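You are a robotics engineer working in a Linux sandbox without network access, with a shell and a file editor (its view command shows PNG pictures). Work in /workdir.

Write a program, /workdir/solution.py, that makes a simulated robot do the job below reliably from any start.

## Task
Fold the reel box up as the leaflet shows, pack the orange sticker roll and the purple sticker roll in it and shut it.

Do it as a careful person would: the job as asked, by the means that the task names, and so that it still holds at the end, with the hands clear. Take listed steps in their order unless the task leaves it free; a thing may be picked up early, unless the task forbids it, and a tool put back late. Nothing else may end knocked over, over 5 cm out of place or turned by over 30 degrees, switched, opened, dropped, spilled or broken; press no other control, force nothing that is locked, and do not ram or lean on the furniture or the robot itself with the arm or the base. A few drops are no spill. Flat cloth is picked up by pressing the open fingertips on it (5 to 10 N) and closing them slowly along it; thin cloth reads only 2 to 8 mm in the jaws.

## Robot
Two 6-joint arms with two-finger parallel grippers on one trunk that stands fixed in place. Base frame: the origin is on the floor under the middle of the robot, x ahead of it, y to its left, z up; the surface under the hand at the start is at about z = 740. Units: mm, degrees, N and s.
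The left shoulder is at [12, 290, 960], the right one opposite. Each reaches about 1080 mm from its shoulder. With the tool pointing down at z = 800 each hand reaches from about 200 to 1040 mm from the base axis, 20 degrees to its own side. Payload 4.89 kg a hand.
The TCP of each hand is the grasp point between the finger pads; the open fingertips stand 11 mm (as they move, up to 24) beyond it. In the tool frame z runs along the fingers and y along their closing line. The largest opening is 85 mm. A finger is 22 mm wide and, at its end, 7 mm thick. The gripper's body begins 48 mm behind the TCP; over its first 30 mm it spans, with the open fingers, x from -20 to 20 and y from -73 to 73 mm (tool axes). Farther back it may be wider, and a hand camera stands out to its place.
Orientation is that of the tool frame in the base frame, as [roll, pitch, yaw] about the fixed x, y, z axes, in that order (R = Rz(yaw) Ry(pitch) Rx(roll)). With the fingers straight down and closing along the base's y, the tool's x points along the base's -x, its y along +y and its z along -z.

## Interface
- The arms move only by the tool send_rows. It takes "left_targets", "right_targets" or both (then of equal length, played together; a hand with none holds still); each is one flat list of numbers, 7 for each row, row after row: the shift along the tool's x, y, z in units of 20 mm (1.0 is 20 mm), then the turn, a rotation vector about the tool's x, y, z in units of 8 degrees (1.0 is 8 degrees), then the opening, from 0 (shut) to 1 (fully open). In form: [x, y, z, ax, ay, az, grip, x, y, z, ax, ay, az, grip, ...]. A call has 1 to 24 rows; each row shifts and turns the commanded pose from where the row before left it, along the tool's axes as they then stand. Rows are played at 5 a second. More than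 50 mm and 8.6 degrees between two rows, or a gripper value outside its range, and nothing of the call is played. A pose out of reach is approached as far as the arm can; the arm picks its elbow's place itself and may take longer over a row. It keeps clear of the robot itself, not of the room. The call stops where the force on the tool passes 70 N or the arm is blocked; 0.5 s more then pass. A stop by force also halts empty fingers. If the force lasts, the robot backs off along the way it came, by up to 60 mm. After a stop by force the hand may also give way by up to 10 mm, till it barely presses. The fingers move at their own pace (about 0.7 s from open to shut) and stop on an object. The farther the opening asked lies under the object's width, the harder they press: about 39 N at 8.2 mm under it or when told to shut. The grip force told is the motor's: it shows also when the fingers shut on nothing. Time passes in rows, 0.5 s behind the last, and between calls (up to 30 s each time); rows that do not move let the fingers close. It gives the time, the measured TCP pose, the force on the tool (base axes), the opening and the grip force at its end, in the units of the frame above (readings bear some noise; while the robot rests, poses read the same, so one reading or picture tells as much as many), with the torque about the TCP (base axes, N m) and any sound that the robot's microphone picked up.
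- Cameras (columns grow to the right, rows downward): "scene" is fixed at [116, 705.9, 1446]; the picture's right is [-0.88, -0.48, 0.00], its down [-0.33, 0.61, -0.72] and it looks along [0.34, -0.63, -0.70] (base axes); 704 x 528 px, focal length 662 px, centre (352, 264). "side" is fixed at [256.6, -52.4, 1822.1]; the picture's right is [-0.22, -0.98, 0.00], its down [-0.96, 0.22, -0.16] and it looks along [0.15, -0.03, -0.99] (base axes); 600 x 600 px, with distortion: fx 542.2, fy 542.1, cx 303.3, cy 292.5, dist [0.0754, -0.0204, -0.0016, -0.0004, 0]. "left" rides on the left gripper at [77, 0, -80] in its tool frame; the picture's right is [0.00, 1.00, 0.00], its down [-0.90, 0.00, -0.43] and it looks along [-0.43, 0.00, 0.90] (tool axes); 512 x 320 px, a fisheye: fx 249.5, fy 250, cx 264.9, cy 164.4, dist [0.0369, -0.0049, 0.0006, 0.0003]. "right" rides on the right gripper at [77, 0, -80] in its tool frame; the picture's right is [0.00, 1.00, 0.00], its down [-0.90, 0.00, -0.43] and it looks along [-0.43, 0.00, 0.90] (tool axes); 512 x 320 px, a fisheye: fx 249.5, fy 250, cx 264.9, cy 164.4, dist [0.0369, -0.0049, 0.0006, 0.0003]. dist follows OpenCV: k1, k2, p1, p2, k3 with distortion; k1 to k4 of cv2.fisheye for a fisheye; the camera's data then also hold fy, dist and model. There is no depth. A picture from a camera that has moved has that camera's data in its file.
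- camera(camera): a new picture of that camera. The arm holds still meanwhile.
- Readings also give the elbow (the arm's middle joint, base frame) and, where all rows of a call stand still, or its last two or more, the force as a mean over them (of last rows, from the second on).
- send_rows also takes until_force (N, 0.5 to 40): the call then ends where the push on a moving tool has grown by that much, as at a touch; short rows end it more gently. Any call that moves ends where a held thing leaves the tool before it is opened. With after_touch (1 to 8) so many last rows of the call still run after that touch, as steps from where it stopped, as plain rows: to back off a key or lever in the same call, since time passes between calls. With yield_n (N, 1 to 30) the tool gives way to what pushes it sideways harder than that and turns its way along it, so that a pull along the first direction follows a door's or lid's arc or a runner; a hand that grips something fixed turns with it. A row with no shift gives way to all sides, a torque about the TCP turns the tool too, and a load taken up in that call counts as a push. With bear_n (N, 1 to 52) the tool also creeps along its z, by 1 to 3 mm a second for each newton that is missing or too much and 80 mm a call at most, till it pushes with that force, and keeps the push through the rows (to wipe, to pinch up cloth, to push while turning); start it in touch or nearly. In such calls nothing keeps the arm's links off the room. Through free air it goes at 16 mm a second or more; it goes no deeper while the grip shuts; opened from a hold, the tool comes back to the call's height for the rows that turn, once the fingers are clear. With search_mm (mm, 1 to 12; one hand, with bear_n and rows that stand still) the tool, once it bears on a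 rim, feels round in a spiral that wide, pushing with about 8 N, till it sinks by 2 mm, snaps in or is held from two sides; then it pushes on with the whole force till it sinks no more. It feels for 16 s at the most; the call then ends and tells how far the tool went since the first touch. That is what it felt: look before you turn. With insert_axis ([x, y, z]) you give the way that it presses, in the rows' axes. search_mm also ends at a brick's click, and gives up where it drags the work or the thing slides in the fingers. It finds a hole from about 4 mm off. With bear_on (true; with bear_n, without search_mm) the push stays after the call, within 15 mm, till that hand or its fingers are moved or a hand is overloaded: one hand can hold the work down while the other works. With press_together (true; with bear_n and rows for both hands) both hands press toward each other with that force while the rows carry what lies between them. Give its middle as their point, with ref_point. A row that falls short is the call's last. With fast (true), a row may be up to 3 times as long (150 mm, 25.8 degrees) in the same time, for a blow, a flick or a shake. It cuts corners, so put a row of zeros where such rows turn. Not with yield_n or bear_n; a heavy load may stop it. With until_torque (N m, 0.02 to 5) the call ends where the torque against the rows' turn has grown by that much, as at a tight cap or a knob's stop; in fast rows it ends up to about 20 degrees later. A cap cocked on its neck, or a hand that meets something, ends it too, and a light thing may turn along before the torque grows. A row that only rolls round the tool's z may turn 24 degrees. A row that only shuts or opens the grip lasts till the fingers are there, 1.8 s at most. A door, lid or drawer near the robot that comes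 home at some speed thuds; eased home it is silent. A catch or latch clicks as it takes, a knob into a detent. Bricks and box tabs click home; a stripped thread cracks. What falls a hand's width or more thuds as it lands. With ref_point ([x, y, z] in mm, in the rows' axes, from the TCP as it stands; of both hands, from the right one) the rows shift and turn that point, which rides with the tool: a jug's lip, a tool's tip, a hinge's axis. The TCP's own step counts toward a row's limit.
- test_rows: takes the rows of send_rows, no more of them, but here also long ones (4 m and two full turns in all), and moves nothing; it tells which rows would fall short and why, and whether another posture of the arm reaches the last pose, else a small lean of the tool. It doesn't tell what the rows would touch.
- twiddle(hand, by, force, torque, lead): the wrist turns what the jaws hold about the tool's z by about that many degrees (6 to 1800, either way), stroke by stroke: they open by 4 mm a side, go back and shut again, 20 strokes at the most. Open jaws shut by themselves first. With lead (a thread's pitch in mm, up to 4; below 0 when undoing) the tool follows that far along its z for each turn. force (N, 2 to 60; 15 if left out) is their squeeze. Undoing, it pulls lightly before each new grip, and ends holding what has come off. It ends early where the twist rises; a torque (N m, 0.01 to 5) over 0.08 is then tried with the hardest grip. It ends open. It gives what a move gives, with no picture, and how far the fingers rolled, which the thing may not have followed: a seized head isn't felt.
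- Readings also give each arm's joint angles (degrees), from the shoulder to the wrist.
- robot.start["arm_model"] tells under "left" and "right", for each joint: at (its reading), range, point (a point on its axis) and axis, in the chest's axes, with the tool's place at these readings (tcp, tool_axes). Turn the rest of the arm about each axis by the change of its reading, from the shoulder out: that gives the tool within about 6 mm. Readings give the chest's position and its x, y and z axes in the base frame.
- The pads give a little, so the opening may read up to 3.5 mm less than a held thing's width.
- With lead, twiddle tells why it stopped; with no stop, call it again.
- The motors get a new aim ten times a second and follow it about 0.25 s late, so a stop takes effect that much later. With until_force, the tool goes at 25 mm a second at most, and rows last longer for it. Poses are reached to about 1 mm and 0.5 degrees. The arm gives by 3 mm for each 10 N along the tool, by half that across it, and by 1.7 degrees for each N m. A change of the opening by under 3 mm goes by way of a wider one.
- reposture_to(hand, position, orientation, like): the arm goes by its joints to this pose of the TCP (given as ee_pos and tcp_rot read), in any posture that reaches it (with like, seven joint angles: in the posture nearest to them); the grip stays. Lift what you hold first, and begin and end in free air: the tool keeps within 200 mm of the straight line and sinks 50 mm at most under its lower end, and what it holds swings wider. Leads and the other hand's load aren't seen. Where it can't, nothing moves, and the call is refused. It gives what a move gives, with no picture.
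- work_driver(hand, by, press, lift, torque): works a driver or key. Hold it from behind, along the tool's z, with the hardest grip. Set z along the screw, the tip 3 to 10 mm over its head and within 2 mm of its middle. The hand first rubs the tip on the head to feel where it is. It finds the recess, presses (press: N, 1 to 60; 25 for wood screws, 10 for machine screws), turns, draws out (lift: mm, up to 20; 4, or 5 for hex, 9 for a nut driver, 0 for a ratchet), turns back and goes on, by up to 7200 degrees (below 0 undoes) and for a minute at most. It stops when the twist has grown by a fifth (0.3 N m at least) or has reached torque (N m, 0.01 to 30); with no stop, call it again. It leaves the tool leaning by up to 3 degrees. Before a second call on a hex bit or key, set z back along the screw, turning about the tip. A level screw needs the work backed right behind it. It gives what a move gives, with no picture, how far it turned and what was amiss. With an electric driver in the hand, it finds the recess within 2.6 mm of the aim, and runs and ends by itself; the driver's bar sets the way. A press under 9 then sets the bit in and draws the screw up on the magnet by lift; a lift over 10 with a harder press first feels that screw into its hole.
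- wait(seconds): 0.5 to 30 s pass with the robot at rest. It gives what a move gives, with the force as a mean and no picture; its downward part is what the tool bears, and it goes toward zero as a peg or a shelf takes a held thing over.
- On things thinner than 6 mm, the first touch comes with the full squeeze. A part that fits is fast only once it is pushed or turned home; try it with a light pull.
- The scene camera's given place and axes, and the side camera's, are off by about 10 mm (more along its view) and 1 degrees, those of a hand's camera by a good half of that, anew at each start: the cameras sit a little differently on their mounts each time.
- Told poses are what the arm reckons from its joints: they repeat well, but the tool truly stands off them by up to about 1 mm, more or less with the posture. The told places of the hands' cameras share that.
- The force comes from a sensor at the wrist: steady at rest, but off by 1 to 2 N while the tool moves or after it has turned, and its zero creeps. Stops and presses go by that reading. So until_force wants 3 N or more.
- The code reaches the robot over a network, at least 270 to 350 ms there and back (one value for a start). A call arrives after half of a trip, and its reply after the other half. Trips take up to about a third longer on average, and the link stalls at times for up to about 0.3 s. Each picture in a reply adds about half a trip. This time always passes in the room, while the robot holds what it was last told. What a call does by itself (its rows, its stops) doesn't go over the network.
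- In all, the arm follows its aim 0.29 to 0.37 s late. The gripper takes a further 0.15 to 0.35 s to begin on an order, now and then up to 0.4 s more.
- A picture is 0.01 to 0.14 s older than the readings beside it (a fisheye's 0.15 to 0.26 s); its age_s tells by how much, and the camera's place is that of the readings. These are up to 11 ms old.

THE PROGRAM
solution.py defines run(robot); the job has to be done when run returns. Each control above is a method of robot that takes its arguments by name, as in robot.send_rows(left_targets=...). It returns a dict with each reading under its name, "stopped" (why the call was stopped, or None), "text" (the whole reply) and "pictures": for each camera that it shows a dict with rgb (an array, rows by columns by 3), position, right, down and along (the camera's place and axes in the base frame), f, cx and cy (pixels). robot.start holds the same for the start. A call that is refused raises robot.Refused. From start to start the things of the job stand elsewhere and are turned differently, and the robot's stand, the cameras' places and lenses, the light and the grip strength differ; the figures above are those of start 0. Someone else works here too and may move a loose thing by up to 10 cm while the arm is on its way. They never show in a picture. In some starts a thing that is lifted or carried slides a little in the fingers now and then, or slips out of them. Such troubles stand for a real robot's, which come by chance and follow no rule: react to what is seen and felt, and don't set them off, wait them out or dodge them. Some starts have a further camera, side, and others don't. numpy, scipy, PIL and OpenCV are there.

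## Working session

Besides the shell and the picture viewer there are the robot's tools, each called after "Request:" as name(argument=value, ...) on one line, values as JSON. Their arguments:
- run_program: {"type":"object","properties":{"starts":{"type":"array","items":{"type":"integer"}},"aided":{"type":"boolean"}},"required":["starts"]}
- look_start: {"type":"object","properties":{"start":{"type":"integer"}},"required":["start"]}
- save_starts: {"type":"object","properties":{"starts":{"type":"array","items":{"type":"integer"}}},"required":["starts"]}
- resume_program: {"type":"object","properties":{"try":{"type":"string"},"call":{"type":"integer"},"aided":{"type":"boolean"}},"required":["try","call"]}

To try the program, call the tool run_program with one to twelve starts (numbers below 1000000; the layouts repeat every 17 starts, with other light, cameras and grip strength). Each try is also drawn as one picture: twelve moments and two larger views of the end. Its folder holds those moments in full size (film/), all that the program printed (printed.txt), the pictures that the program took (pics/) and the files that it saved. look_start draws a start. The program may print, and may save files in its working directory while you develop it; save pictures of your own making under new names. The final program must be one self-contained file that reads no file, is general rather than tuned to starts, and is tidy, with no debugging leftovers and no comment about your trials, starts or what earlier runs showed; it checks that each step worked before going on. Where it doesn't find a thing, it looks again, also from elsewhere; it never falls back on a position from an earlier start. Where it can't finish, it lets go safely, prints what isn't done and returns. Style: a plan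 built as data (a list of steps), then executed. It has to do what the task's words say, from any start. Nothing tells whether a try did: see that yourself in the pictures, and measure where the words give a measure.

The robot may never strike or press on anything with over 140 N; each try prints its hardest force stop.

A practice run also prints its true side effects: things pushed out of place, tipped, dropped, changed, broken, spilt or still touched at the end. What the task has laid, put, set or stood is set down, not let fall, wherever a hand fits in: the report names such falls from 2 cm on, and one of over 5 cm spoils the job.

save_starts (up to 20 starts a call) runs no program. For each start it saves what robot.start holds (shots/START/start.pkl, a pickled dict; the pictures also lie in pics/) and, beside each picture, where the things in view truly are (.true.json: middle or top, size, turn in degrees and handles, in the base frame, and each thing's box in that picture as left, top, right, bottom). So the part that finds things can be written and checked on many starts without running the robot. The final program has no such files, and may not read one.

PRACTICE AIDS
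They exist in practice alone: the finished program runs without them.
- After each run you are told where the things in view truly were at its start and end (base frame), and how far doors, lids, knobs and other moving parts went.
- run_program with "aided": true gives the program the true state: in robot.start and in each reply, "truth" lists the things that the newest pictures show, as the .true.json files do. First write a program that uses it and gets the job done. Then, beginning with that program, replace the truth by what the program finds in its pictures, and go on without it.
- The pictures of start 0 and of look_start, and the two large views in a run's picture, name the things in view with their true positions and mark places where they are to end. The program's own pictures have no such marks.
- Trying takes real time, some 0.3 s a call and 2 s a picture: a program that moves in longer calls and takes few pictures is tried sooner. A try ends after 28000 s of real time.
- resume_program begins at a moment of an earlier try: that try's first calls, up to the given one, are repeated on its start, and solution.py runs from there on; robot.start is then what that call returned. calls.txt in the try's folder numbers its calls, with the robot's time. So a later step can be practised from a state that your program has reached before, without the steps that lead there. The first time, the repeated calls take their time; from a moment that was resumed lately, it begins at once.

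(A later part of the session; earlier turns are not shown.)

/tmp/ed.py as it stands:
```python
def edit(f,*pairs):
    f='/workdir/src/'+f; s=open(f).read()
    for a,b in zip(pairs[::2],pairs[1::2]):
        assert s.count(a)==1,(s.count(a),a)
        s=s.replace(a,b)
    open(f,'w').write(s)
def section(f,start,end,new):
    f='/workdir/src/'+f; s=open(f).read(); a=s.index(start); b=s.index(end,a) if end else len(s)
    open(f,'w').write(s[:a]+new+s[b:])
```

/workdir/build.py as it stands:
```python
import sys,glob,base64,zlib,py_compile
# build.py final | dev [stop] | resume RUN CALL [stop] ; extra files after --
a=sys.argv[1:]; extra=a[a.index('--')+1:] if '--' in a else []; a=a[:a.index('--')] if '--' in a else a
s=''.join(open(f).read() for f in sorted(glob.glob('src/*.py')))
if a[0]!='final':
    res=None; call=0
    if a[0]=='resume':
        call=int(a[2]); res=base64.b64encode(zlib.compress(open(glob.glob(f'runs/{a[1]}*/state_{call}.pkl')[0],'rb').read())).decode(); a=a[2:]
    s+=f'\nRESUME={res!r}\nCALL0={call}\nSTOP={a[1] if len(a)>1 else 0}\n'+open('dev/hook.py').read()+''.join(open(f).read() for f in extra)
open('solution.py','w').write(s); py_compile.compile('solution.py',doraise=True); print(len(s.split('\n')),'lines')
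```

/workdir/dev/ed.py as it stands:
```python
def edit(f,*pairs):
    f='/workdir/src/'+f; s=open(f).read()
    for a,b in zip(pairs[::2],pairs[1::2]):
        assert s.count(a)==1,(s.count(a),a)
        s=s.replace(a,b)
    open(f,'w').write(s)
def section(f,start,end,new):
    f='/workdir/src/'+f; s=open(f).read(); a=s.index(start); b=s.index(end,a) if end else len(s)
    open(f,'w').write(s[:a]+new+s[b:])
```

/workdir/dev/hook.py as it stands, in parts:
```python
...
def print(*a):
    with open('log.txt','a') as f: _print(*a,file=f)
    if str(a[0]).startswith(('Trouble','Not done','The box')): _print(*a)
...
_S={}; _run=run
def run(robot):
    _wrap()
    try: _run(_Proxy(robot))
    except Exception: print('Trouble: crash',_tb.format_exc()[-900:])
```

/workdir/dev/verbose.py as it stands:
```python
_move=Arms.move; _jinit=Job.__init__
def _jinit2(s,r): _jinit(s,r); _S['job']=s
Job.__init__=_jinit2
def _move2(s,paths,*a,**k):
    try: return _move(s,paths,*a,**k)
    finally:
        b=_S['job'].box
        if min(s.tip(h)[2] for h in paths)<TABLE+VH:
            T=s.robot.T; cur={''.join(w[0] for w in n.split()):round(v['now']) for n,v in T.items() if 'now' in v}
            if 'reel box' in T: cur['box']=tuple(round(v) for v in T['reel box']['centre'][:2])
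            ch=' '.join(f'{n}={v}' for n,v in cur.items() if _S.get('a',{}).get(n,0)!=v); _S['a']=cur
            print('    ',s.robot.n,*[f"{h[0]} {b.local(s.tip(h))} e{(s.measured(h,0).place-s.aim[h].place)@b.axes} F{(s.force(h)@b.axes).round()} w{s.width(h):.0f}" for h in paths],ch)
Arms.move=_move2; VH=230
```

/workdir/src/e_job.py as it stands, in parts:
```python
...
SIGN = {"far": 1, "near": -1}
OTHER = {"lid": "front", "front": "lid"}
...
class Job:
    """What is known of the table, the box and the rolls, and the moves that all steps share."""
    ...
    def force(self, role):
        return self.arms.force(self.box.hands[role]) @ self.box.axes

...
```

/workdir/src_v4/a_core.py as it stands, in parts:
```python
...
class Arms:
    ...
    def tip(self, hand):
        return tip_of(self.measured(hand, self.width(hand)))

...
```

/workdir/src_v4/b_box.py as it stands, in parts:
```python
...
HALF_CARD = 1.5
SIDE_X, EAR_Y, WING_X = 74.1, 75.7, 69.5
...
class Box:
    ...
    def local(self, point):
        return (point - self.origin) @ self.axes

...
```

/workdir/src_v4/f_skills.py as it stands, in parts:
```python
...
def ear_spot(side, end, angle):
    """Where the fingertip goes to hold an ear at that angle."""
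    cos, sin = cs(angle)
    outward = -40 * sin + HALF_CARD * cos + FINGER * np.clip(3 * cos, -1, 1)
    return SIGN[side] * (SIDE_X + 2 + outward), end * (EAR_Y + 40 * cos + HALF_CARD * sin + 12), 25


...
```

```bash
cd /workdir && cat > dev/first.py <<'E'

del_first=True
_perf=Job.perform
def _perf2(s,steps,*a):
    if _S.get('did',0)>=NSTEPS: raise SystemError('enough')
    _perf(s,steps,*a); _S['did']=_S.get('did',0)+1
Job.perform=_perf2
NSTEPS=1
E
cat > dev/split2.py <<'E'

_jm=Job.move
def _jm2(s,step=40,swing=8,**paths):
    if len(paths)==1:
        (r,p),=paths.items()
        for q in p:
            _jm(s,step,swing,**{r:[q]}); print('        other',s.force(OTHER[r]).round(),s.box.local(s.arms.tip(s.box.hands[OTHER[r]])))
    else: _jm(s,step,swing,**paths)
Job.move=_jm2
E
python3 build.py resume 079_start206 71 -- dev/verbose.py dev/split2.py dev/first.py
```

```text
1566 lines
```

Request:
resume_program(try="079_start206", call=71, aided=true)

```text
start 206: the program ran to its end; ended at 198 s after 32 calls; force stops 0; side effects: none; picture: runs/080_start206/film.png
truly, at the start (base frame, mm): reel box middle [645.0, 143.0, 741.0], turned 30.0 degrees; sticker roll middle [795.0, -82.0, 750.0], turned -159.0 degrees; reel box inside top [644.0, 144.0, 743.0], turned 30.0 degrees; sticker roll middle [866.0, -169.0, 750.0], turned 114.0 degrees; reel box lid middle [544.0, 317.0, 741.0], turned to -0.0 degrees (shut 90.0, open 0.0); reel box back wall middle [593.0, 232.0, 741.0], turned to -0.0 degrees (shut 90.0, open 0.0); reel box left lid wing middle [466.0, 275.0, 741.0], turned to 0.0 degrees (shut 90.0, open 0.0); reel box left back ear middle [508.0, 182.0, 741.0], turned to 0.0 degrees (shut 90.0, open 0.0); reel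 box right lid wing middle [618.0, 364.0, 741.0], turned to 0.0 degrees (shut 90.0, open 0.0); reel box lid flap middle [497.0, 398.0, 741.0], turned to 0.0 degrees (shut 90.0, open 0.0); reel box right back ear middle [678.0, 281.0, 741.0], turned to 0.0 degrees (shut 90.0, open 0.0); reel box left front ear middle [612.0, 3.0, 741.0], turned to -0.0 degrees (shut 90.0, open 0.0); reel box left side middle [560.0, 93.0, 741.0], turned to -0.0 degrees (shut 90.0, open 0.0); reel box right side middle [729.0, 192.0, 741.0], turned to -0.0 degrees (shut 90.0, open 0.0); reel box inner wall middle [724.0, 6.0, 741.0], turned to 0.0 degrees (shut 90.0, open 0.0); reel box wall top middle [710.0, 30.0, 741.0], turned to -0.0 degrees (shut 90.0, open 0.0)
truly, at the end (base frame, mm): reel box middle [648.0, 146.0, 742.0], turned 30.0 degrees; sticker roll middle [795.0, -82.0, 750.0], turned -159.0 degrees; reel box inside top [647.0, 147.0, 743.0], turned 30.0 degrees; sticker roll middle [866.0, -169.0, 750.0], turned 114.0 degrees; reel box left front ear middle [644.0, 58.0, 768.0], turned to 92.2 degrees (shut 90.0, open 0.0); reel box right front ear middle [775.0, 106.0, 767.0], turned to -41.9 degrees (shut 90.0, open 0.0); reel box front wall middle [699.0, 56.0, 742.0], turned to -0.1 degrees (shut 90.0, open 0.0); reel box wall top middle [712.0, 32.0, 742.0], turned to 1.2 degrees (shut 90.0, open 0.0); reel box lid middle [548.0, 320.0, 741.0], turned to 0.0 degrees (shut 90.0, open 0.0); reel box right side middle [710.0, 181.0, 766.0], turned to 94.8 degrees (shut 90.0, open 0.0); reel box left side middle [582.0, 108.0, 766.0], turned to 86.0 degrees (shut 90.0, open 0.0); reel box inner wall middle [725.0, 8.0, 742.0], turned to 0.5 degrees (shut 90.0,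 open 0.0); reel box right back ear middle [678.0, 273.0, 767.0], turned to -41.9 degrees (shut 90.0, open 0.0); reel box left back ear middle [519.0, 183.0, 764.0], turned to -40.8 degrees (shut 90.0, open 0.0); reel box left lid wing middle [470.0, 280.0, 742.0], turned to 0.1 degrees (shut 90.0, open 0.0); reel box right lid wing middle [623.0, 367.0, 742.0], turned to 0.1 degrees (shut 90.0, open 0.0)
truly, parts that move: reel box lid turns from 90 (shut) to 0 (open) degrees: -0 at the start, -0.2 to -0 on the way, 0 at the end; reel box back wall turns from 90 (shut) to 0 (open) degrees: -0 at the start, -0 to 0.5 on the way, 0 at the end; reel box left lid wing turns from 90 (shut) to 0 (open) degrees: 0 at the start, 0 to 0.1 on the way, 0.1 at the end; reel box left back ear turns from 90 (shut) to 0 (open) degrees: 0 at the start, -72.5 to 0.2 on the way, -40.8 at the end; reel box right lid wing turns from 90 (shut) to 0 (open) degrees: 0 at the start, 0 to 0.1 on the way, 0.1 at the end; reel box lid flap turns from 90 (shut) to 0 (open) degrees: 0 at the start, 0 to 0.2 on the way, 0.2 at the end; reel box right back ear turns from 90 (shut) to 0 (open) degrees: 0 at the start, -74.4 to 0 on the way, -41.9 at the end; reel box left front ear turns from 90 (shut) to 0 (open) degrees: -0 at the start, -72.6 to 157.6 on the way, 92.2 at the end
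Trouble: crash Traceback (most recent call last):
  File "solution.py", line 1534, in run
    try: _run(_Proxy(robot))
         ~~~~^^^^^^^^^^^^^^^
  File "solution.py", line 1452, in run
    job.perform(steps, 12 * attempt)
    ~~~~~~~~~~~^^^^^^^^^^^^^^^^^^^^^
  File "solution.py", line 1503, in perform2
    perform(s,steps,*a)
    ~~~~~~~^^^^^^^^^^^^
  File "solution.py", line 1562, in _perf2
    if _S.get('did',0)>=NSTEPS: raise SystemError('enough')
                                ^^^^^^^^^^^^^^^^^^^^^^^^^^^
SystemError: enough
```

```bash
cd /workdir && sed -i "s/raise SystemError('enough')/raise SystemError/" dev/first.py && sed -i "s/    except Exception: print('Trouble: crash'/    except SystemError: pass\n    except Exception: print('Trouble: crash'/" dev/hook.py && cut -c1-170 runs/080_start206/log.txt | head -60
```

```text
# 3 fold in the near front ear call 71 t 146 [24.]
     72 r [-126.4 -116.1   90.2] e[-0.4 -0.1  0.2] F[-1. -0. -0.] w0 l [  0.7 220.   90.3] e[ 0.7 -0.   0.2] F[-2.  1.  5.] w85 lfe=-41 rfe=-42 ls=94 rs=95 lbe=-41 rbe=-4
  glance q0.97 [-0.3  0.5  0.1]
     75 r [-126. -116.   45.] e[ 0.1 -0.1 -0. ] F[ 0. -0. -0.] w0 l [  0.3 219.5  13.7] e[ 0.2 -0.4  0.6] F[1. 1. 0.] w85 
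     76 r [-126.5 -116.    26.1] e[-0.5 -0.   1.1] F[ 0. -0.  0.] w0 l [  0.8 219.5   5.2] e[ 0.8 -0.5 11.9] F[-4. -0. 30.] w86 
     77 r [-108.5 -122.2   25.5] e[-0.1 -0.7  0.5] F[-0.  0. -0.] w0 lfe=-24
        other [-4. -0. 29.] [  0.9 219.5   5.2]
     78 r [-101.2 -125.9   25.4] e[-0.7 -0.5  0.4] F[-0. -0. -1.] w0 lfe=-16
        other [-4. -0. 29.] [  0.9 219.5   5.2]
     79 r [ -92.  -127.8   25.4] e[-0.2 -0.4  0.4] F[-0. -0. -0.] w0 lfe=-7
        other [-4. -0. 30.] [  0.9 219.5   5.2]
     80 r [ -84.2 -127.7   25.7] e[-1.1 -0.2  0.7] F[ 0. -0. -0.] w0 lfe=1
        other [-4.  0. 30.] [  0.9 219.5   5.2]
     81 r [ -75.3 -125.8   25.4] e[-0.9 -0.2  0.4] F[-0. -0. -1.] w0 lfe=12
        other [-4. -0. 30.] [  0.9 219.5   5.2]
     82 r [ -66.9 -121.9   25.8] e[-0.5 -0.   0.8] F[-1.  0. -1.] w0 lfe=24
        other [-4.  0. 30.] [  0.9 219.6   5.2]
     83 r [ -60.3 -117.3   25.7] e[-1.  -0.7  0.7] F[-1.  0. -1.] w0 lfe=34 fw=-1
        other [-3.  0. 30.] [  0.9 219.6   5.2]
     84 r [ -54.7 -110.1   26.1] e[-1.  -0.4  1.1] F[-1. -2. -1.] w0 lfe=50 fw=-2 wt=1
        other [-4.  0. 29.] [  1.  219.5   5.2]
     85 r [ -49.8 -102.6   25.7] e[-0.5 -0.7  0.7] F[-1. -1.  0.] w0 lfe=66 ls=93 box=(648, 145)
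        other [-4.  1. 29.] [  1.  219.5   5.2]
     86 r [-40.8 -94.2  25.6] e[-0.8 -0.8  0.6] F[-1. -1.  0.] w0 lfe=84 fw=-1 ls=92
        other [-4. -0. 29.] [  1.  219.6   5.1]
     87 r [-32.8 -84.7  25.5] e[-0.4 -0.2  0.5] F[-0. -1. -1.] w0 lfe=98
        other [-3.  0. 29.] [  1.1 219.6   5.2]
     88 r [-27.7 -76.   25.5] e[-0.7 -0.2  0.5] F[-0. -1. -1.] w0 lfe=110
        other [-3.  0. 29.] [  1.1 219.6   5.1]
     89 r [-30.7 -68.1  25.2] e[-0.3 -0.3  0.2] F[ 1. -0. -0.] w0 lfe=122 ls=91
        other [-4.  1. 29.] [  1.1 219.6   5.1]
     90 r [-35.5 -60.8  24.5] e[ 0.1 -0.2 -0.5] F[ 0. -0. -1.] w0 lfe=134 fw=0
        other [-3.  0. 29.] [  1.1 219.6   5.1]
     91 r [-42.4 -55.2  24.8] e[-0.1 -0.4 -0.2] F[ 0.  0. -1.] w0 lfe=144 ls=88
        other [-3.  1. 29.] [  1.1 219.6   5.1]
     92 r [-49.9 -50.7  24.9] e[ 0.  -0.2 -0.1] F[ 0. -0. -1.] w0 lfe=157 ls=86
        other [-3.  0. 29.] [  1.1 219.6   5.1]
     94 r [-50.  -50.7  24.7] e[ 0.  -0.2 -0.3] F[ 0.  0. -0.] w0 lfe=158
        other [-3.  0. 28.] [  1.3 219.6   5.1]
     95 r [-38.1 -57.8  25.1] e[0.1 0.2 0.1] F[-0.  0. -1.] w0 lfe=137
        other [-3. -0. 29.] [  1.3 219.6   5.1]
     96 r [-30.4 -69.3  25. ] e[-0.7 -0.3 -0. ] F[ 0.  0. -0.] w0 lfe=118
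        other [-2.  0. 29.] [  1.3 219.6   5.1]
     97 r [-30.8 -82.5  25.5] e[-0.1 -0.3  0.5] F[ 0.  0. -1.] w0 lfe=101
        other [-3.  0. 29.] [  1.3 219.6   5.1]
     98 r [-31.6 -81.9  89.4] e[-0.9  0.3 -0.6] F[-0. -0. -1.] w0 lfe=92
        other [-2.  0. 29.] [  1.3 219.6   5.1]
     99 l [ -0.3 220.2  91.5] e[-0.3  0.2  1.4] F[ 1. -0.  1.] w85 box=(648, 146)
  look q0.99 [647.6 146.2  29.6] [-0.4  0.2 -0.4] nfe=90/92 ns=87/86
Done: fold in the near front ear
# 4 fold in the far back ear call 103 t 196 [69.]
Trouble: crash Traceback (most recent call last):
  File "solution.py", line 1534, in run
    try: _run(_Proxy(robot))
         ~~~~^^^^^^^^^^^^^^^
  File "solution.py", line 1452, in run
    job.perform(steps, 12 * attempt)
    ~~~~~~~~~~~^^^^^^^^^^^^^^^^^^^^^
  File "solution.py", line 1503, in perform2
    perform(s,steps,*a)
```

```bash
cd /workdir && python3 build.py resume 079_start206 71 -- dev/verbose.py dev/first.py
```

```text
1558 lines
```

Request:
resume_program(try="079_start206", call=71, aided=true)

```text
start 206: the program ran to its end; ended at 177 s after 13 calls; force stops 0; side effects: none; picture: runs/081_start206/film.png
truly, at the start (base frame, mm): reel box middle [645.0, 143.0, 741.0], turned 30.0 degrees; sticker roll middle [795.0, -82.0, 750.0], turned -159.0 degrees; reel box inside top [644.0, 144.0, 743.0], turned 30.0 degrees; sticker roll middle [866.0, -169.0, 750.0], turned 114.0 degrees; reel box lid middle [544.0, 317.0, 741.0], turned to -0.0 degrees (shut 90.0, open 0.0); reel box back wall middle [593.0, 232.0, 741.0], turned to -0.0 degrees (shut 90.0, open 0.0); reel box left lid wing middle [466.0, 275.0, 741.0], turned to 0.0 degrees (shut 90.0, open 0.0); reel box left back ear middle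 [508.0, 182.0, 741.0], turned to 0.0 degrees (shut 90.0, open 0.0); reel box right lid wing middle [618.0, 364.0, 741.0], turned to 0.0 degrees (shut 90.0, open 0.0); reel box lid flap middle [497.0, 398.0, 741.0], turned to 0.0 degrees (shut 90.0, open 0.0); reel box right back ear middle [678.0, 281.0, 741.0], turned to 0.0 degrees (shut 90.0, open 0.0); reel box left front ear middle [612.0, 3.0, 741.0], turned to -0.0 degrees (shut 90.0, open 0.0); reel box left side middle [560.0, 93.0, 741.0], turned to -0.0 degrees (shut 90.0, open 0.0); reel box right side middle [729.0, 192.0, 741.0], turned to -0.0 degrees (shut 90.0, open 0.0); reel box inner wall middle [724.0, 6.0, 741.0], turned to 0.0 degrees (shut 90.0, open 0.0); reel box wall top middle [710.0, 30.0, 741.0], turned to -0.0 degrees (shut 90.0, open 0.0)
truly, at the end (base frame, mm): reel box middle [648.0, 145.0, 742.0], turned 30.0 degrees; sticker roll middle [795.0, -82.0, 750.0], turned -159.0 degrees; reel box inside top [647.0, 147.0, 743.0], turned 30.0 degrees; sticker roll middle [866.0, -169.0, 750.0], turned 114.0 degrees; reel box left front ear middle [644.0, 57.0, 768.0], turned to 92.3 degrees (shut 90.0, open 0.0); reel box right front ear middle [775.0, 106.0, 767.0], turned to -41.9 degrees (shut 90.0, open 0.0); reel box front wall middle [699.0, 56.0, 742.0], turned to -0.0 degrees (shut 90.0, open 0.0); reel box lid middle [548.0, 320.0, 741.0], turned to 0.0 degrees (shut 90.0, open 0.0); reel box wall top middle [712.0, 32.0, 742.0], turned to 1.2 degrees (shut 90.0, open 0.0); reel box right side middle [710.0, 181.0, 766.0], turned to 94.8 degrees (shut 90.0, open 0.0); reel box left side middle [582.0, 108.0, 766.0], turned to 85.2 degrees (shut 90.0, open 0.0); reel box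 inner wall middle [726.0, 8.0, 742.0], turned to 0.7 degrees (shut 90.0, open 0.0); reel box right back ear middle [679.0, 273.0, 767.0], turned to -41.9 degrees (shut 90.0, open 0.0); reel box left back ear middle [519.0, 183.0, 764.0], turned to -40.8 degrees (shut 90.0, open 0.0); reel box left lid wing middle [470.0, 279.0, 742.0], turned to 0.1 degrees (shut 90.0, open 0.0); reel box right lid wing middle [623.0, 366.0, 742.0], turned to 0.1 degrees (shut 90.0, open 0.0)
truly, parts that move: reel box lid turns from 90 (shut) to 0 (open) degrees: -0 at the start, -0 to -0 on the way, 0 at the end; reel box back wall turns from 90 (shut) to 0 (open) degrees: -0 at the start, -0 to -0 on the way, -0 at the end; reel box left lid wing turns from 90 (shut) to 0 (open) degrees: 0 at the start, 0 to 0.1 on the way, 0.1 at the end; reel box left back ear turns from 90 (shut) to 0 (open) degrees: 0 at the start, -40.8 to 0 on the way, -40.8 at the end; reel box right lid wing turns from 90 (shut) to 0 (open) degrees: 0 at the start, 0 to 0.1 on the way, 0.1 at the end; reel box lid flap turns from 90 (shut) to 0 (open) degrees: 0 at the start, 0 to 0.2 on the way, 0.2 at the end; reel box right back ear turns from 90 (shut) to 0 (open) degrees: 0 at the start, -41.9 to 0 on the way, -41.9 at the end; reel box left front ear turns from 90 (shut) to 0 (open) degrees: -0 at the start, -40.8 to 158.3 on the way, 92.3 at the end
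```

```bash
cd /workdir && cut -c1-190 runs/081_start206/log.txt | head -40
```

```text
# 3 fold in the near front ear call 71 t 146 [24.]
     72 r [-126.8 -116.9   90.3] e[-0.7 -0.9  0.3] F[-0. -0. -0.] w0 l [  1.  219.6  90.7] e[ 1.  -0.4  0.6] F[-2.  1.  6.] w85 lfe=-41 rfe=-42 ls=94 rs=95 lbe=-41 rbe=-42 box=(647, 145)
  glance q0.97 [-0.3  0.8  0.1]
     75 r [-126.6 -116.3   45.5] e[-0.5 -0.3  0.5] F[ 0. -1.  0.] w0 l [  0.6 219.8  13. ] e[ 0.6 -0.2 -0.1] F[1. 0. 0.] w85 
     76 r [-126.6 -116.1   25.8] e[-0.6 -0.2  0.8] F[ 0.  0. -0.] w0 l [  1.1 219.8   5. ] e[ 1.2 -0.3 11.7] F[-4.  0. 33.] w86 
     77 r [-50.6 -50.5  25.1] e[-0.6  0.   0.1] F[ 1.  0. -0.] w0 lfe=158 wt=1 ls=85 iw=1 box=(648, 145)
     79 r [-31.8 -82.4  89.7] e[-1.1 -0.2 -0.3] F[ 0. -0. -1.] w0 lfe=92
     80 l [ -0.  219.6  90. ] e[-0.1 -0.4 -0.1] F[1. 0. 0.] w85 
  look q0.99 [647.8 146.   29.6] [-0.2  1.  -0.4] nfe=92/92 ns=86/85
Done: fold in the near front ear
# 4 fold in the far back ear call 84 t 176 [70.]
```

```bash
cd /workdir && python3 - <<'E'
import sys; sys.path.insert(0,'/tmp')
from ed import *
edit('f_skills.py',
'''    """Where the fingertip goes to hold an ear at that angle."""
''','''    """Where the fingertip goes to hold an ear at that angle; it rises on the way, to ease the ear over the floor."""
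''',
'''    return SIGN[side] * (SIDE_X + 2 + outward), end * (EAR_Y + 40 * cos + HALF_CARD * sin + 12), 25
''','''    return (SIGN[side] * (SIDE_X + 2 + outward), end * (EAR_Y + 40 * cos + HALF_CARD * sin + 12),
            np.interp(angle, [30, 110, 150], [17, 32, 28]))
''')
E
python3 build.py resume 079_start206 71 -- dev/verbose.py dev/split.py dev/first.py
```

```text
1568 lines
```

Request:
resume_program(try="079_start206", call=71, aided=true)

```text
start 206: the program ran to its end; ended at 197 s after 32 calls; force stops 0; side effects: none; picture: runs/082_start206/film.png
truly, at the start (base frame, mm): reel box middle [645.0, 143.0, 741.0], turned 30.0 degrees; sticker roll middle [795.0, -82.0, 750.0], turned -159.0 degrees; reel box inside top [644.0, 144.0, 743.0], turned 30.0 degrees; sticker roll middle [866.0, -169.0, 750.0], turned 114.0 degrees; reel box lid middle [544.0, 317.0, 741.0], turned to -0.0 degrees (shut 90.0, open 0.0); reel box back wall middle [593.0, 232.0, 741.0], turned to -0.0 degrees (shut 90.0, open 0.0); reel box left lid wing middle [466.0, 275.0, 741.0], turned to 0.0 degrees (shut 90.0, open 0.0); reel box left back ear middle [508.0, 182.0, 741.0], turned to 0.0 degrees (shut 90.0, open 0.0); reel box right lid wing middle [618.0, 364.0, 741.0], turned to 0.0 degrees (shut 90.0, open 0.0); reel box lid flap middle [497.0, 398.0, 741.0], turned to 0.0 degrees (shut 90.0, open 0.0); reel box right back ear middle [678.0, 281.0, 741.0], turned to 0.0 degrees (shut 90.0, open 0.0); reel box left front ear middle [612.0, 3.0, 741.0], turned to -0.0 degrees (shut 90.0, open 0.0); reel box left side middle [560.0, 93.0, 741.0], turned to -0.0 degrees (shut 90.0, open 0.0); reel box right side middle [729.0, 192.0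, 741.0], turned to -0.0 degrees (shut 90.0, open 0.0); reel box inner wall middle [724.0, 6.0, 741.0], turned to 0.0 degrees (shut 90.0, open 0.0); reel box wall top middle [710.0, 30.0, 741.0], turned to -0.0 degrees (shut 90.0, open 0.0)
truly, at the end (base frame, mm): reel box middle [647.0, 145.0, 742.0], turned 30.0 degrees; sticker roll middle [795.0, -82.0, 750.0], turned -159.0 degrees; reel box inside top [647.0, 147.0, 743.0], turned 30.0 degrees; sticker roll middle [866.0, -169.0, 750.0], turned 114.0 degrees; reel box left front ear middle [644.0, 57.0, 768.0], turned to 91.2 degrees (shut 90.0, open 0.0); reel box right front ear middle [775.0, 106.0, 767.0], turned to -41.9 degrees (shut 90.0, open 0.0); reel box front wall middle [698.0, 55.0, 742.0], turned to -0.1 degrees (shut 90.0, open 0.0); reel box lid middle [548.0, 320.0, 741.0], turned to -0.0 degrees (shut 90.0, open 0.0); reel box wall top middle [712.0, 32.0, 742.0], turned to 0.7 degrees (shut 90.0, open 0.0); reel box right side middle [710.0, 181.0, 766.0], turned to 94.8 degrees (shut 90.0, open 0.0); reel box left side middle [581.0, 108.0, 766.0], turned to 84.9 degrees (shut 90.0, open 0.0); reel box inner wall middle [725.0, 8.0, 742.0], turned to 0.4 degrees (shut 90.0, open 0.0); reel box right back ear middle [678.0, 273.0, 767.0], turned to -41.9 degrees (shut 90.0, open 0.0); reel box left back ear middle [518.0, 183.0, 764.0], turned to -40.8 degrees (shut 90.0, open 0.0); reel box left lid wing middle [470.0, 280.0, 742.0], turned to 0.1 degrees (shut 90.0, open 0.0); reel box right lid wing middle [623.0, 366.0, 742.0], turned to 0.1 degrees (shut 90.0, open 0.0)
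truly, parts that move: reel box lid turns from 90 (shut) to 0 (open) degrees: -0 at the start, -0 to 0.3 on the way, -0 at the end; reel box back wall turns from 90 (shut) to 0 (open) degrees: -0 at the start, -0.1 to 1.2 on the way, 0 at the end; reel box left lid wing turns from 90 (shut) to 0 (open) degrees: 0 at the start, 0 to 0.1 on the way, 0.1 at the end; reel box left back ear turns from 90 (shut) to 0 (open) degrees: 0 at the start, -40.8 to 0 on the way, -40.8 at the end; reel box right lid wing turns from 90 (shut) to 0 (open) degrees: 0 at the start, 0 to 0.1 on the way, 0.1 at the end; reel box lid flap turns from 90 (shut) to 0 (open) degrees: 0 at the start, 0 to 0.2 on the way, 0.2 at the end; reel box right back ear turns from 90 (shut) to 0 (open) degrees: 0 at the start, -41.9 to 0 on the way, -41.9 at the end; reel box left front ear turns from 90 (shut) to 0 (open) degrees: -0 at the start, -40.8 to 155.9 on the way, 91.2 at the end
```

```bash
cd /workdir && cut -c1-130 runs/082_start206/log.txt | head -40
```

```text
# 3 fold in the near front ear call 71 t 146 [24.]
     72 r [-126.8 -116.9   90.3] e[-0.7 -0.9  0.3] F[-0. -0. -0.] w0 l [  1.  219.6  90.7] e[ 1.  -0.4  0.6] F[-2.  1.  6.] w85 lf
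  glance q0.97 [-0.3  0.8  0.1]
     75 r [-126.6 -116.3   45.5] e[-0.5 -0.3  0.5] F[ 0. -0.  0.] w0 l [  0.5 219.9  13.4] e[ 0.5 -0.1  0.3] F[0. 0. 1.] w85 
     76 r [-127.  -116.3   26. ] e[-1.  -0.3  1. ] F[ 0.  0. -0.] w0 l [  1.  219.8   5. ] e[ 1.  -0.3 11.7] F[-5.  0. 33.] w86 
     77 r [-109.1 -121.8   17.1] e[-0.7 -0.2  0.1] F[ 0.  0. -1.] w0 lfe=-24
     78 r [-101.3 -126.    17.6] e[-0.8 -0.6  0.6] F[ 0.  0. -1.] w0 lfe=-16
     79 r [ -92.  -127.5   17.5] e[-0.1 -0.1  0.5] F[ 1. -0. -0.] w0 lfe=-7
     80 r [ -83.6 -127.8   17.8] e[-0.5 -0.3  0.8] F[-1. -0. -1.] w0 lfe=2
     81 r [ -75.2 -125.7   17.5] e[-0.8 -0.   0.5] F[-0. -0. -1.] w0 lfe=13
     82 r [ -67.4 -122.4   18.4] e[-1.  -0.5  0.8] F[-1. -1. -1.] w0 lfe=24
     83 r [ -59.6 -116.9   20.3] e[-0.3 -0.3  0.3] F[-2.  0. -0.] w0 lfe=36 fw=-1
     84 r [ -54.6 -110.    22.5] e[-0.9 -0.2  0.1] F[-1. -2. -1.] w0 lfe=51 fw=-2 wt=1 bw=1
     85 r [ -49.7 -101.8   24.6] e[-0.4  0.2 -0.2] F[ 0. -1. -0.] w0 lfe=67 ls=93
     86 r [-40.9 -93.5  27.1] e[-0.9 -0.1 -0. ] F[-1. -1. -0.] w0 lfe=84 ls=92 box=(648, 145)
     87 r [-32.9 -84.6  29.3] e[-0.5 -0.  -0.2] F[-0. -1. -1.] w0 lfe=98
     88 r [-27.6 -75.5  32.2] e[-0.7  0.4  0.3] F[-1. -1. -1.] w0 lfe=109
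     89 r [-30.6 -68.4  30.7] e[-0.3 -0.6 -0.1] F[-1. -1. -1.] w0 lfe=121
     90 r [-35.2 -60.8  29.9] e[ 0.4 -0.2  0.3] F[-0. -1. -0.] w0 lfe=134 fw=-1 ls=91 bw=0
     91 r [-42.5 -54.7  28.5] e[-0.2  0.   0.2] F[ 1.  0. -1.] w0 lfe=144 fw=0 ls=88
     92 r [-49.9 -50.9  28.1] e[ 0.1 -0.3  0.1] F[ 0.  0. -1.] w0 lfe=156 ls=85
     94 r [-49.9 -51.   27.9] e[ 0.1 -0.4 -0.1] F[ 0. -0. -0.] w0 
     95 r [-38.3 -57.9  28.7] e[-0.1  0.1 -0.3] F[-0. -0. -1.] w0 lfe=136
     96 r [-30.3 -69.   30.3] e[-0.5 -0.1 -0.7] F[ 0.  0. -1.] w0 lfe=117
     97 r [-30.8 -81.7  30. ] e[-0.1  0.5 -0.1] F[ 0.  1. -0.] w0 lfe=101
     98 r [-31.  -82.2  89.8] e[-0.3  0.  -0.2] F[0. 0. 0.] w0 lfe=91
     99 l [ -0.1 220.1  89.9] e[-0.1  0.1 -0.2] F[ 0. -0.  1.] w85 box=(647, 145)
  look q0.99 [647.4 146.   29.5] [ 0.4  1.  -0.5] nfe=90/91 ns=86/85
Done: fold in the near front ear
# 4 fold in the far back ear call 103 t 196 [67.]
```

```bash
cd /workdir && cp src_v4/f_skills.py src/f_skills.py && diff -r src src_v4 | grep -c '^[<>]' && python3 build.py dev
```

```text
24
1537 lines
```

Request:
run_program(starts=[316,302,303,304,305,308,310,312,314,301], aided=true)

```text
start 316: the program ran to its end; ended at 848 s after 385 calls; force stops 1, the hardest at 70 N; side effects: none; picture: runs/083_start316/film.png
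truly, at the start (base frame, mm): reel box middle [392.0, 135.0, 741.0], turned 26.0 degrees; sticker roll middle [417.0, -123.0, 750.0], turned 170.0 degrees; reel box inside top [392.0, 137.0, 743.0], turned 26.0 degrees; sticker roll middle [547.0, -74.0, 750.0], turned 77.0 degrees; leaflet middle [744.0, 280.0, 873.0], turned -94.0 degrees; reel box right back ear middle [434.0, 271.0, 741.0], turned to 0.0 degrees (shut 90.0, open 0.0); reel box right lid wing middle [380.0, 357.0, 741.0], turned to 0.0 degrees (shut 90.0, open 0.0); reel box inner wall middle [463.0, -6.0, 741.0], turned to 0.0 degrees (shut 90.0, open 0.0); reel box wall top middle [451.0, 18.0, 741.0], turned to -0.0 degrees (shut 90.0, open 0.0); reel box right side middle [480.0, 179.0, 741.0], turned to -0.0 degrees (shut 90.0, open 0.0); reel box front wall middle [438.0, 43.0, 741.0], turned to -0.0 degrees (shut 90.0, open 0.0); reel box right front ear middle [527.0, 85.0, 741.0], turned to -0.0 degrees (shut 90.0, open 0.0); reel box left front ear middle [351.0, -3.0, 741.0], turned to -0.0 degrees (shut 90.0, open 0.0); reel box back wall middle [346.0, 228.0, 741.0], turned to -0.0 degrees (shut 90.0, open 0.0); reel box lid middle [303.0, 315.0, 741.0], turned to -0.0 degrees (shut 90.0, open 0.0); reel box lid flap middle [261.0, 399.0, 741.0], turned to 0.0 degrees (shut 90.0, open 0.0)
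truly, at the end (base frame, mm): reel box middle [446.0, 139.0, 741.0], turned 13.0 degrees; sticker roll middle [469.0, 159.0, 753.0], turned -177.0 degrees; reel box inside top [446.0, 140.0, 743.0], turned 13.0 degrees; sticker roll middle [422.0, 121.0, 753.0], turned 89.0 degrees; reel box wall top middle [463.0, 65.0, 790.0], turned to 87.9 degrees (shut 90.0, open 0.0); reel box lid middle [444.0, 146.0, 789.0], turned to 93.0 degrees (shut 90.0, open 0.0); reel box lid flap middle [461.0, 73.0, 769.0], turned to 86.6 degrees (shut 90.0, open 0.0); reel box front wall middle [463.0, 61.0, 766.0], turned to 89.4 degrees (shut 90.0, open 0.0); reel box inner wall middle [462.0, 68.0, 766.0], turned to 91.2 degrees (shut 90.0, open 0.0); reel box left front ear middle [419.0, 55.0, 765.0], turned to 89.6 degrees (shut 90.0, open 0.0); reel box right front ear middle [506.0, 74.0, 765.0], turned to 89.6 degrees (shut 90.0, open 0.0); reel box right lid wing middle [511.0, 158.0, 771.0], turned to 96.2 degrees (shut 90.0, open 0.0); reel box left lid wing middle [379.0, 128.0, 771.0], turned to 95.9 degrees (shut 90.0, open 0.0); reel box back wall middle [429.0, 217.0, 766.0], turned to 87.4 degrees (shut 90.0, open 0.0); reel box left side middle [374.0, 123.0, 766.0], turned to 91.5 degrees (shut 90.0, open 0.0); reel box right side middle [518.0, 155.0, 766.0], turned to 91.5 degrees (shut 90.0, open 0.0)
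truly, parts that move: reel box right back ear turns from 90 (shut) to 0 (open) degrees: 0 at the start, -75.6 to 158.5 on the way, 89.5 at the end; reel box right lid wing turns from 90 (shut) to 0 (open) degrees: 0 at the start, -1.5 to 162.2 on the way, 96.2 at the end; reel box inner wall turns from 90 (shut) to 0 (open) degrees: 0 at the start, 0 to 108.9 on the way, 91.2 at the end; reel box wall top turns from 90 (shut) to 0 (open) degrees: -0 at the start, -0.4 to 98.5 on the way, 87.9 at the end; reel box right side turns from 90 (shut) to 0 (open) degrees: -0 at the start, -0 to 159.9 on the way, 91.5 at the end; reel box front wall turns from 90 (shut) to 0 (open) degrees: -0 at the start, -0.2 to 91 on the way, 89.4 at the end; reel box right front ear turns from 90 (shut) to 0 (open) degrees: -0 at the start, -75.7 to 159.6 on the way, 89.6 at the end; reel box left front ear turns from 90 (shut) to 0 (open) degrees: -0 at the start, -73.1 to 164.2 on the way, 89.6 at the end
Trouble with 'lift the back wall off the table': stopped in row 4 (left hand): the force on the tool passed its limit at 70 N (the readings are from after the stop); the commanded pose is now the measured one
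The box is folded, packed and shut.

start 302: the program ran to its end; ended at 831 s after 369 calls; force stops 0; side effects: none; picture: runs/083_start302/film.png
truly, at the start (base frame, mm): reel box middle [349.0, 150.0, 741.0], turned -12.0 degrees; sticker roll middle [357.0, -207.0, 750.0], turned 62.0 degrees; reel box inside top [350.0, 151.0, 743.0], turned -12.0 degrees; sticker roll middle [677.0, -59.0, 750.0], turned -40.0 degrees; leaflet middle [756.0, 256.0, 873.0], turned -87.0 degrees; reel box right lid wing middle [478.0, 331.0, 741.0], turned to 0.0 degrees (shut 90.0, open 0.0); reel box right back ear middle [467.0, 229.0, 741.0], turned to 0.0 degrees (shut 90.0, open 0.0); reel box lid middle [392.0, 346.0, 741.0], turned to 0.0 degrees (shut 90.0, open 0.0); reel box lid flap middle [411.0, 438.0, 741.0], turned to 0.0 degrees (shut 90.0, open 0.0); reel box right side middle [445.0, 129.0, 741.0], turned to -0.0 degrees (shut 90.0, open 0.0); reel box back wall middle [371.0, 251.0, 741.0], turned to -0.0 degrees (shut 90.0, open 0.0); reel box right front ear middle [423.0, 26.0, 741.0], turned to -0.0 degrees (shut 90.0, open 0.0)
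truly, at the end (base frame, mm): reel box middle [409.0, 91.0, 741.0], turned -18.0 degrees; sticker roll middle [440.0, 94.0, 753.0], turned 45.0 degrees; reel box inside top [410.0, 92.0, 743.0], turned -18.0 degrees; sticker roll middle [382.0, 89.0, 753.0], turned -58.0 degrees; reel box wall top middle [386.0, 18.0, 790.0], turned to 89.3 degrees (shut 90.0, open 0.0); reel box lid flap middle [389.0, 26.0, 770.0], turned to 87.0 degrees (shut 90.0, open 0.0); reel box lid middle [412.0, 98.0, 789.0], turned to 92.6 degrees (shut 90.0, open 0.0); reel box front wall middle [385.0, 15.0, 766.0], turned to 89.4 degrees (shut 90.0, open 0.0); reel box inner wall middle [387.0, 22.0, 766.0], turned to 89.9 degrees (shut 90.0, open 0.0); reel box left front ear middle [344.0, 32.0, 765.0], turned to 89.6 degrees (shut 90.0, open 0.0); reel box right front ear middle [428.0, 5.0, 765.0], turned to 89.6 degrees (shut 90.0, open 0.0); reel box left lid wing middle [346.0, 115.0, 771.0], turned to 96.6 degrees (shut 90.0, open 0.0); reel box right lid wing middle [475.0, 74.0, 771.0], turned to 96.2 degrees (shut 90.0, open 0.0); reel box back wall middle [434.0, 167.0, 766.0], turned to 87.4 degrees (shut 90.0, open 0.0); reel box left side middle [340.0, 113.0, 766.0], turned to 91.4 degrees (shut 90.0, open 0.0); reel box right side middle [479.0, 68.0, 766.0], turned to 91.5 degrees (shut 90.0, open 0.0)
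truly, parts that move: reel box right lid wing turns from 90 (shut) to 0 (open) degrees: 0 at the start, 0 to 162.2 on the way, 96.2 at the end; reel box right back ear turns from 90 (shut) to 0 (open) degrees: 0 at the start, -75.1 to 157 on the way, 89.5 at the end; reel box lid turns from 90 (shut) to 0 (open) degrees: 0 at the start, -2.2 to 92.6 on the way, 92.6 at the end; reel box lid flap turns from 90 (shut) to 0 (open) degrees: 0 at the start, 0 to 101.5 on the way, 87 at the end; reel box right side turns from 90 (shut) to 0 (open) degrees: -0 at the start, -0 to 159.7 on the way, 91.5 at the end; reel box back wall turns from 90 (shut) to 0 (open) degrees: -0 at the start, -0.1 to 90.5 on the way, 87.4 at the end; reel box right front ear turns from 90 (shut) to 0 (open) degrees: -0 at the start, -75.1 to 158.1 on the way, 89.6 at the end; reel box left back ear turns from 90 (shut) to 0 (open) degrees: 0 at the start, -76.4 to 157.6 on the way, 89.5 at the end
The box is folded, packed and shut.

start 303: the program ran to its end; ended at 874 s after 387 calls; force stops 0; side effects: none; picture: runs/083_start303/film.png
truly, at the start (base frame, mm): reel box middle [408.0, 242.0, 741.0], turned -14.0 degrees; sticker roll middle [250.0, -195.0, 750.0], turned -154.0 degrees; reel box inside top [409.0, 243.0, 743.0], turned -14.0 degrees; sticker roll middle [480.0, -150.0, 750.0], turned -60.0 degrees; leaflet middle [711.0, 226.0, 873.0], turned -93.0 degrees; reel box right back ear middle [529.0, 317.0, 741.0], turned to 0.0 degrees (shut 90.0, open 0.0); reel box right lid wing middle [544.0, 418.0, 741.0], turned to 0.0 degrees (shut 90.0, open 0.0); reel box right side middle [504.0, 218.0, 741.0], turned to -0.0 degrees (shut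 90.0, open 0.0); reel box back wall middle [434.0, 342.0, 741.0], turned to -0.0 degrees (shut 90.0, open 0.0); reel box lid middle [458.0, 437.0, 741.0], turned to 0.0 degrees (shut 90.0, open 0.0); reel box right front ear middle [478.0, 116.0, 741.0], turned to -0.0 degrees (shut 90.0, open 0.0); reel box lid flap middle [481.0, 527.0, 741.0], turned to 0.0 degrees (shut 90.0, open 0.0); reel box front wall middle [383.0, 142.0, 741.0], turned to -0.0 degrees (shut 90.0, open 0.0); reel box left lid wing middle [374.0, 461.0, 741.0], turned to 0.0 degrees (shut 90.0, open 0.0); reel box left back ear middle [339.0, 365.0, 741.0], turned to 0.0 degrees (shut 90.0, open 0.0); reel box wall top middle [376.0, 115.0, 741.0], turned to -0.0 degrees (shut 90.0, open 0.0)
truly, at the end (base frame, mm): reel box middle [417.0, 111.0, 741.0], turned -2.0 degrees; sticker roll middle [445.0, 123.0, 753.0], turned -156.0 degrees; reel box inside top [417.0, 113.0, 743.0], turned -2.0 degrees; sticker roll middle [389.0, 99.0, 753.0], turned -62.0 degrees; reel box wall top middle [415.0, 35.0, 790.0], turned to 89.2 degrees (shut 90.0, open 0.0); reel box lid middle [417.0, 118.0, 789.0], turned to 92.9 degrees (shut 90.0, open 0.0); reel box lid flap middle [415.0, 43.0, 769.0], turned to 86.8 degrees (shut 90.0, open 0.0); reel box front wall middle [415.0, 32.0, 766.0], turned to 89.4 degrees (shut 90.0, open 0.0); reel box inner wall middle [415.0, 39.0, 766.0], turned to 89.9 degrees (shut 90.0, open 0.0); reel box left front ear middle [371.0, 36.0, 765.0], turned to 89.6 degrees (shut 90.0, open 0.0); reel box right front ear middle [459.0, 34.0, 765.0], turned to 89.6 degrees (shut 90.0, open 0.0); reel box left lid wing middle [350.0, 117.0, 771.0], turned to 97.0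 degrees (shut 90.0, open 0.0); reel box right lid wing middle [485.0, 113.0, 771.0], turned to 95.7 degrees (shut 90.0, open 0.0); reel box back wall middle [419.0, 191.0, 766.0], turned to 87.4 degrees (shut 90.0, open 0.0); reel box left side middle [344.0, 113.0, 766.0], turned to 91.5 degrees (shut 90.0, open 0.0); reel box right side middle [490.0, 109.0, 766.0], turned to 91.6 degrees (shut 90.0, open 0.0)
truly, parts that move: reel box right back ear turns from 90 (shut) to 0 (open) degrees: 0 at the start, -73.1 to 156.5 on the way, 89.5 at the end; reel box right lid wing turns from 90 (shut) to 0 (open) degrees: 0 at the start, 0 to 161.4 on the way, 95.7 at the end; reel box right side turns from 90 (shut) to 0 (open) degrees: -0 at the start, -0 to 159.1 on the way, 91.6 at the end; reel box back wall turns from 90 (shut) to 0 (open) degrees: -0 at the start, -0.4 to 90.5 on the way, 87.4 at the end; reel box lid turns from 90 (shut) to 0 (open) degrees: 0 at the start, -3.4 to 92.9 on the way, 92.9 at the end; reel box right front ear turns from 90 (shut) to 0 (open) degrees: -0 at the start, -73.1 to 156.5 on the way, 89.6 at the end; reel box lid flap turns from 90 (shut) to 0 (open) degrees: 0 at the start, 0 to 100.4 on the way, 86.8 at the end; reel box front wall turns from 90 (shut) to 0 (open) degrees: -0 at the start, -0.5 to 91 on the way, 89.4 at the end
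The box is folded, packed and shut.

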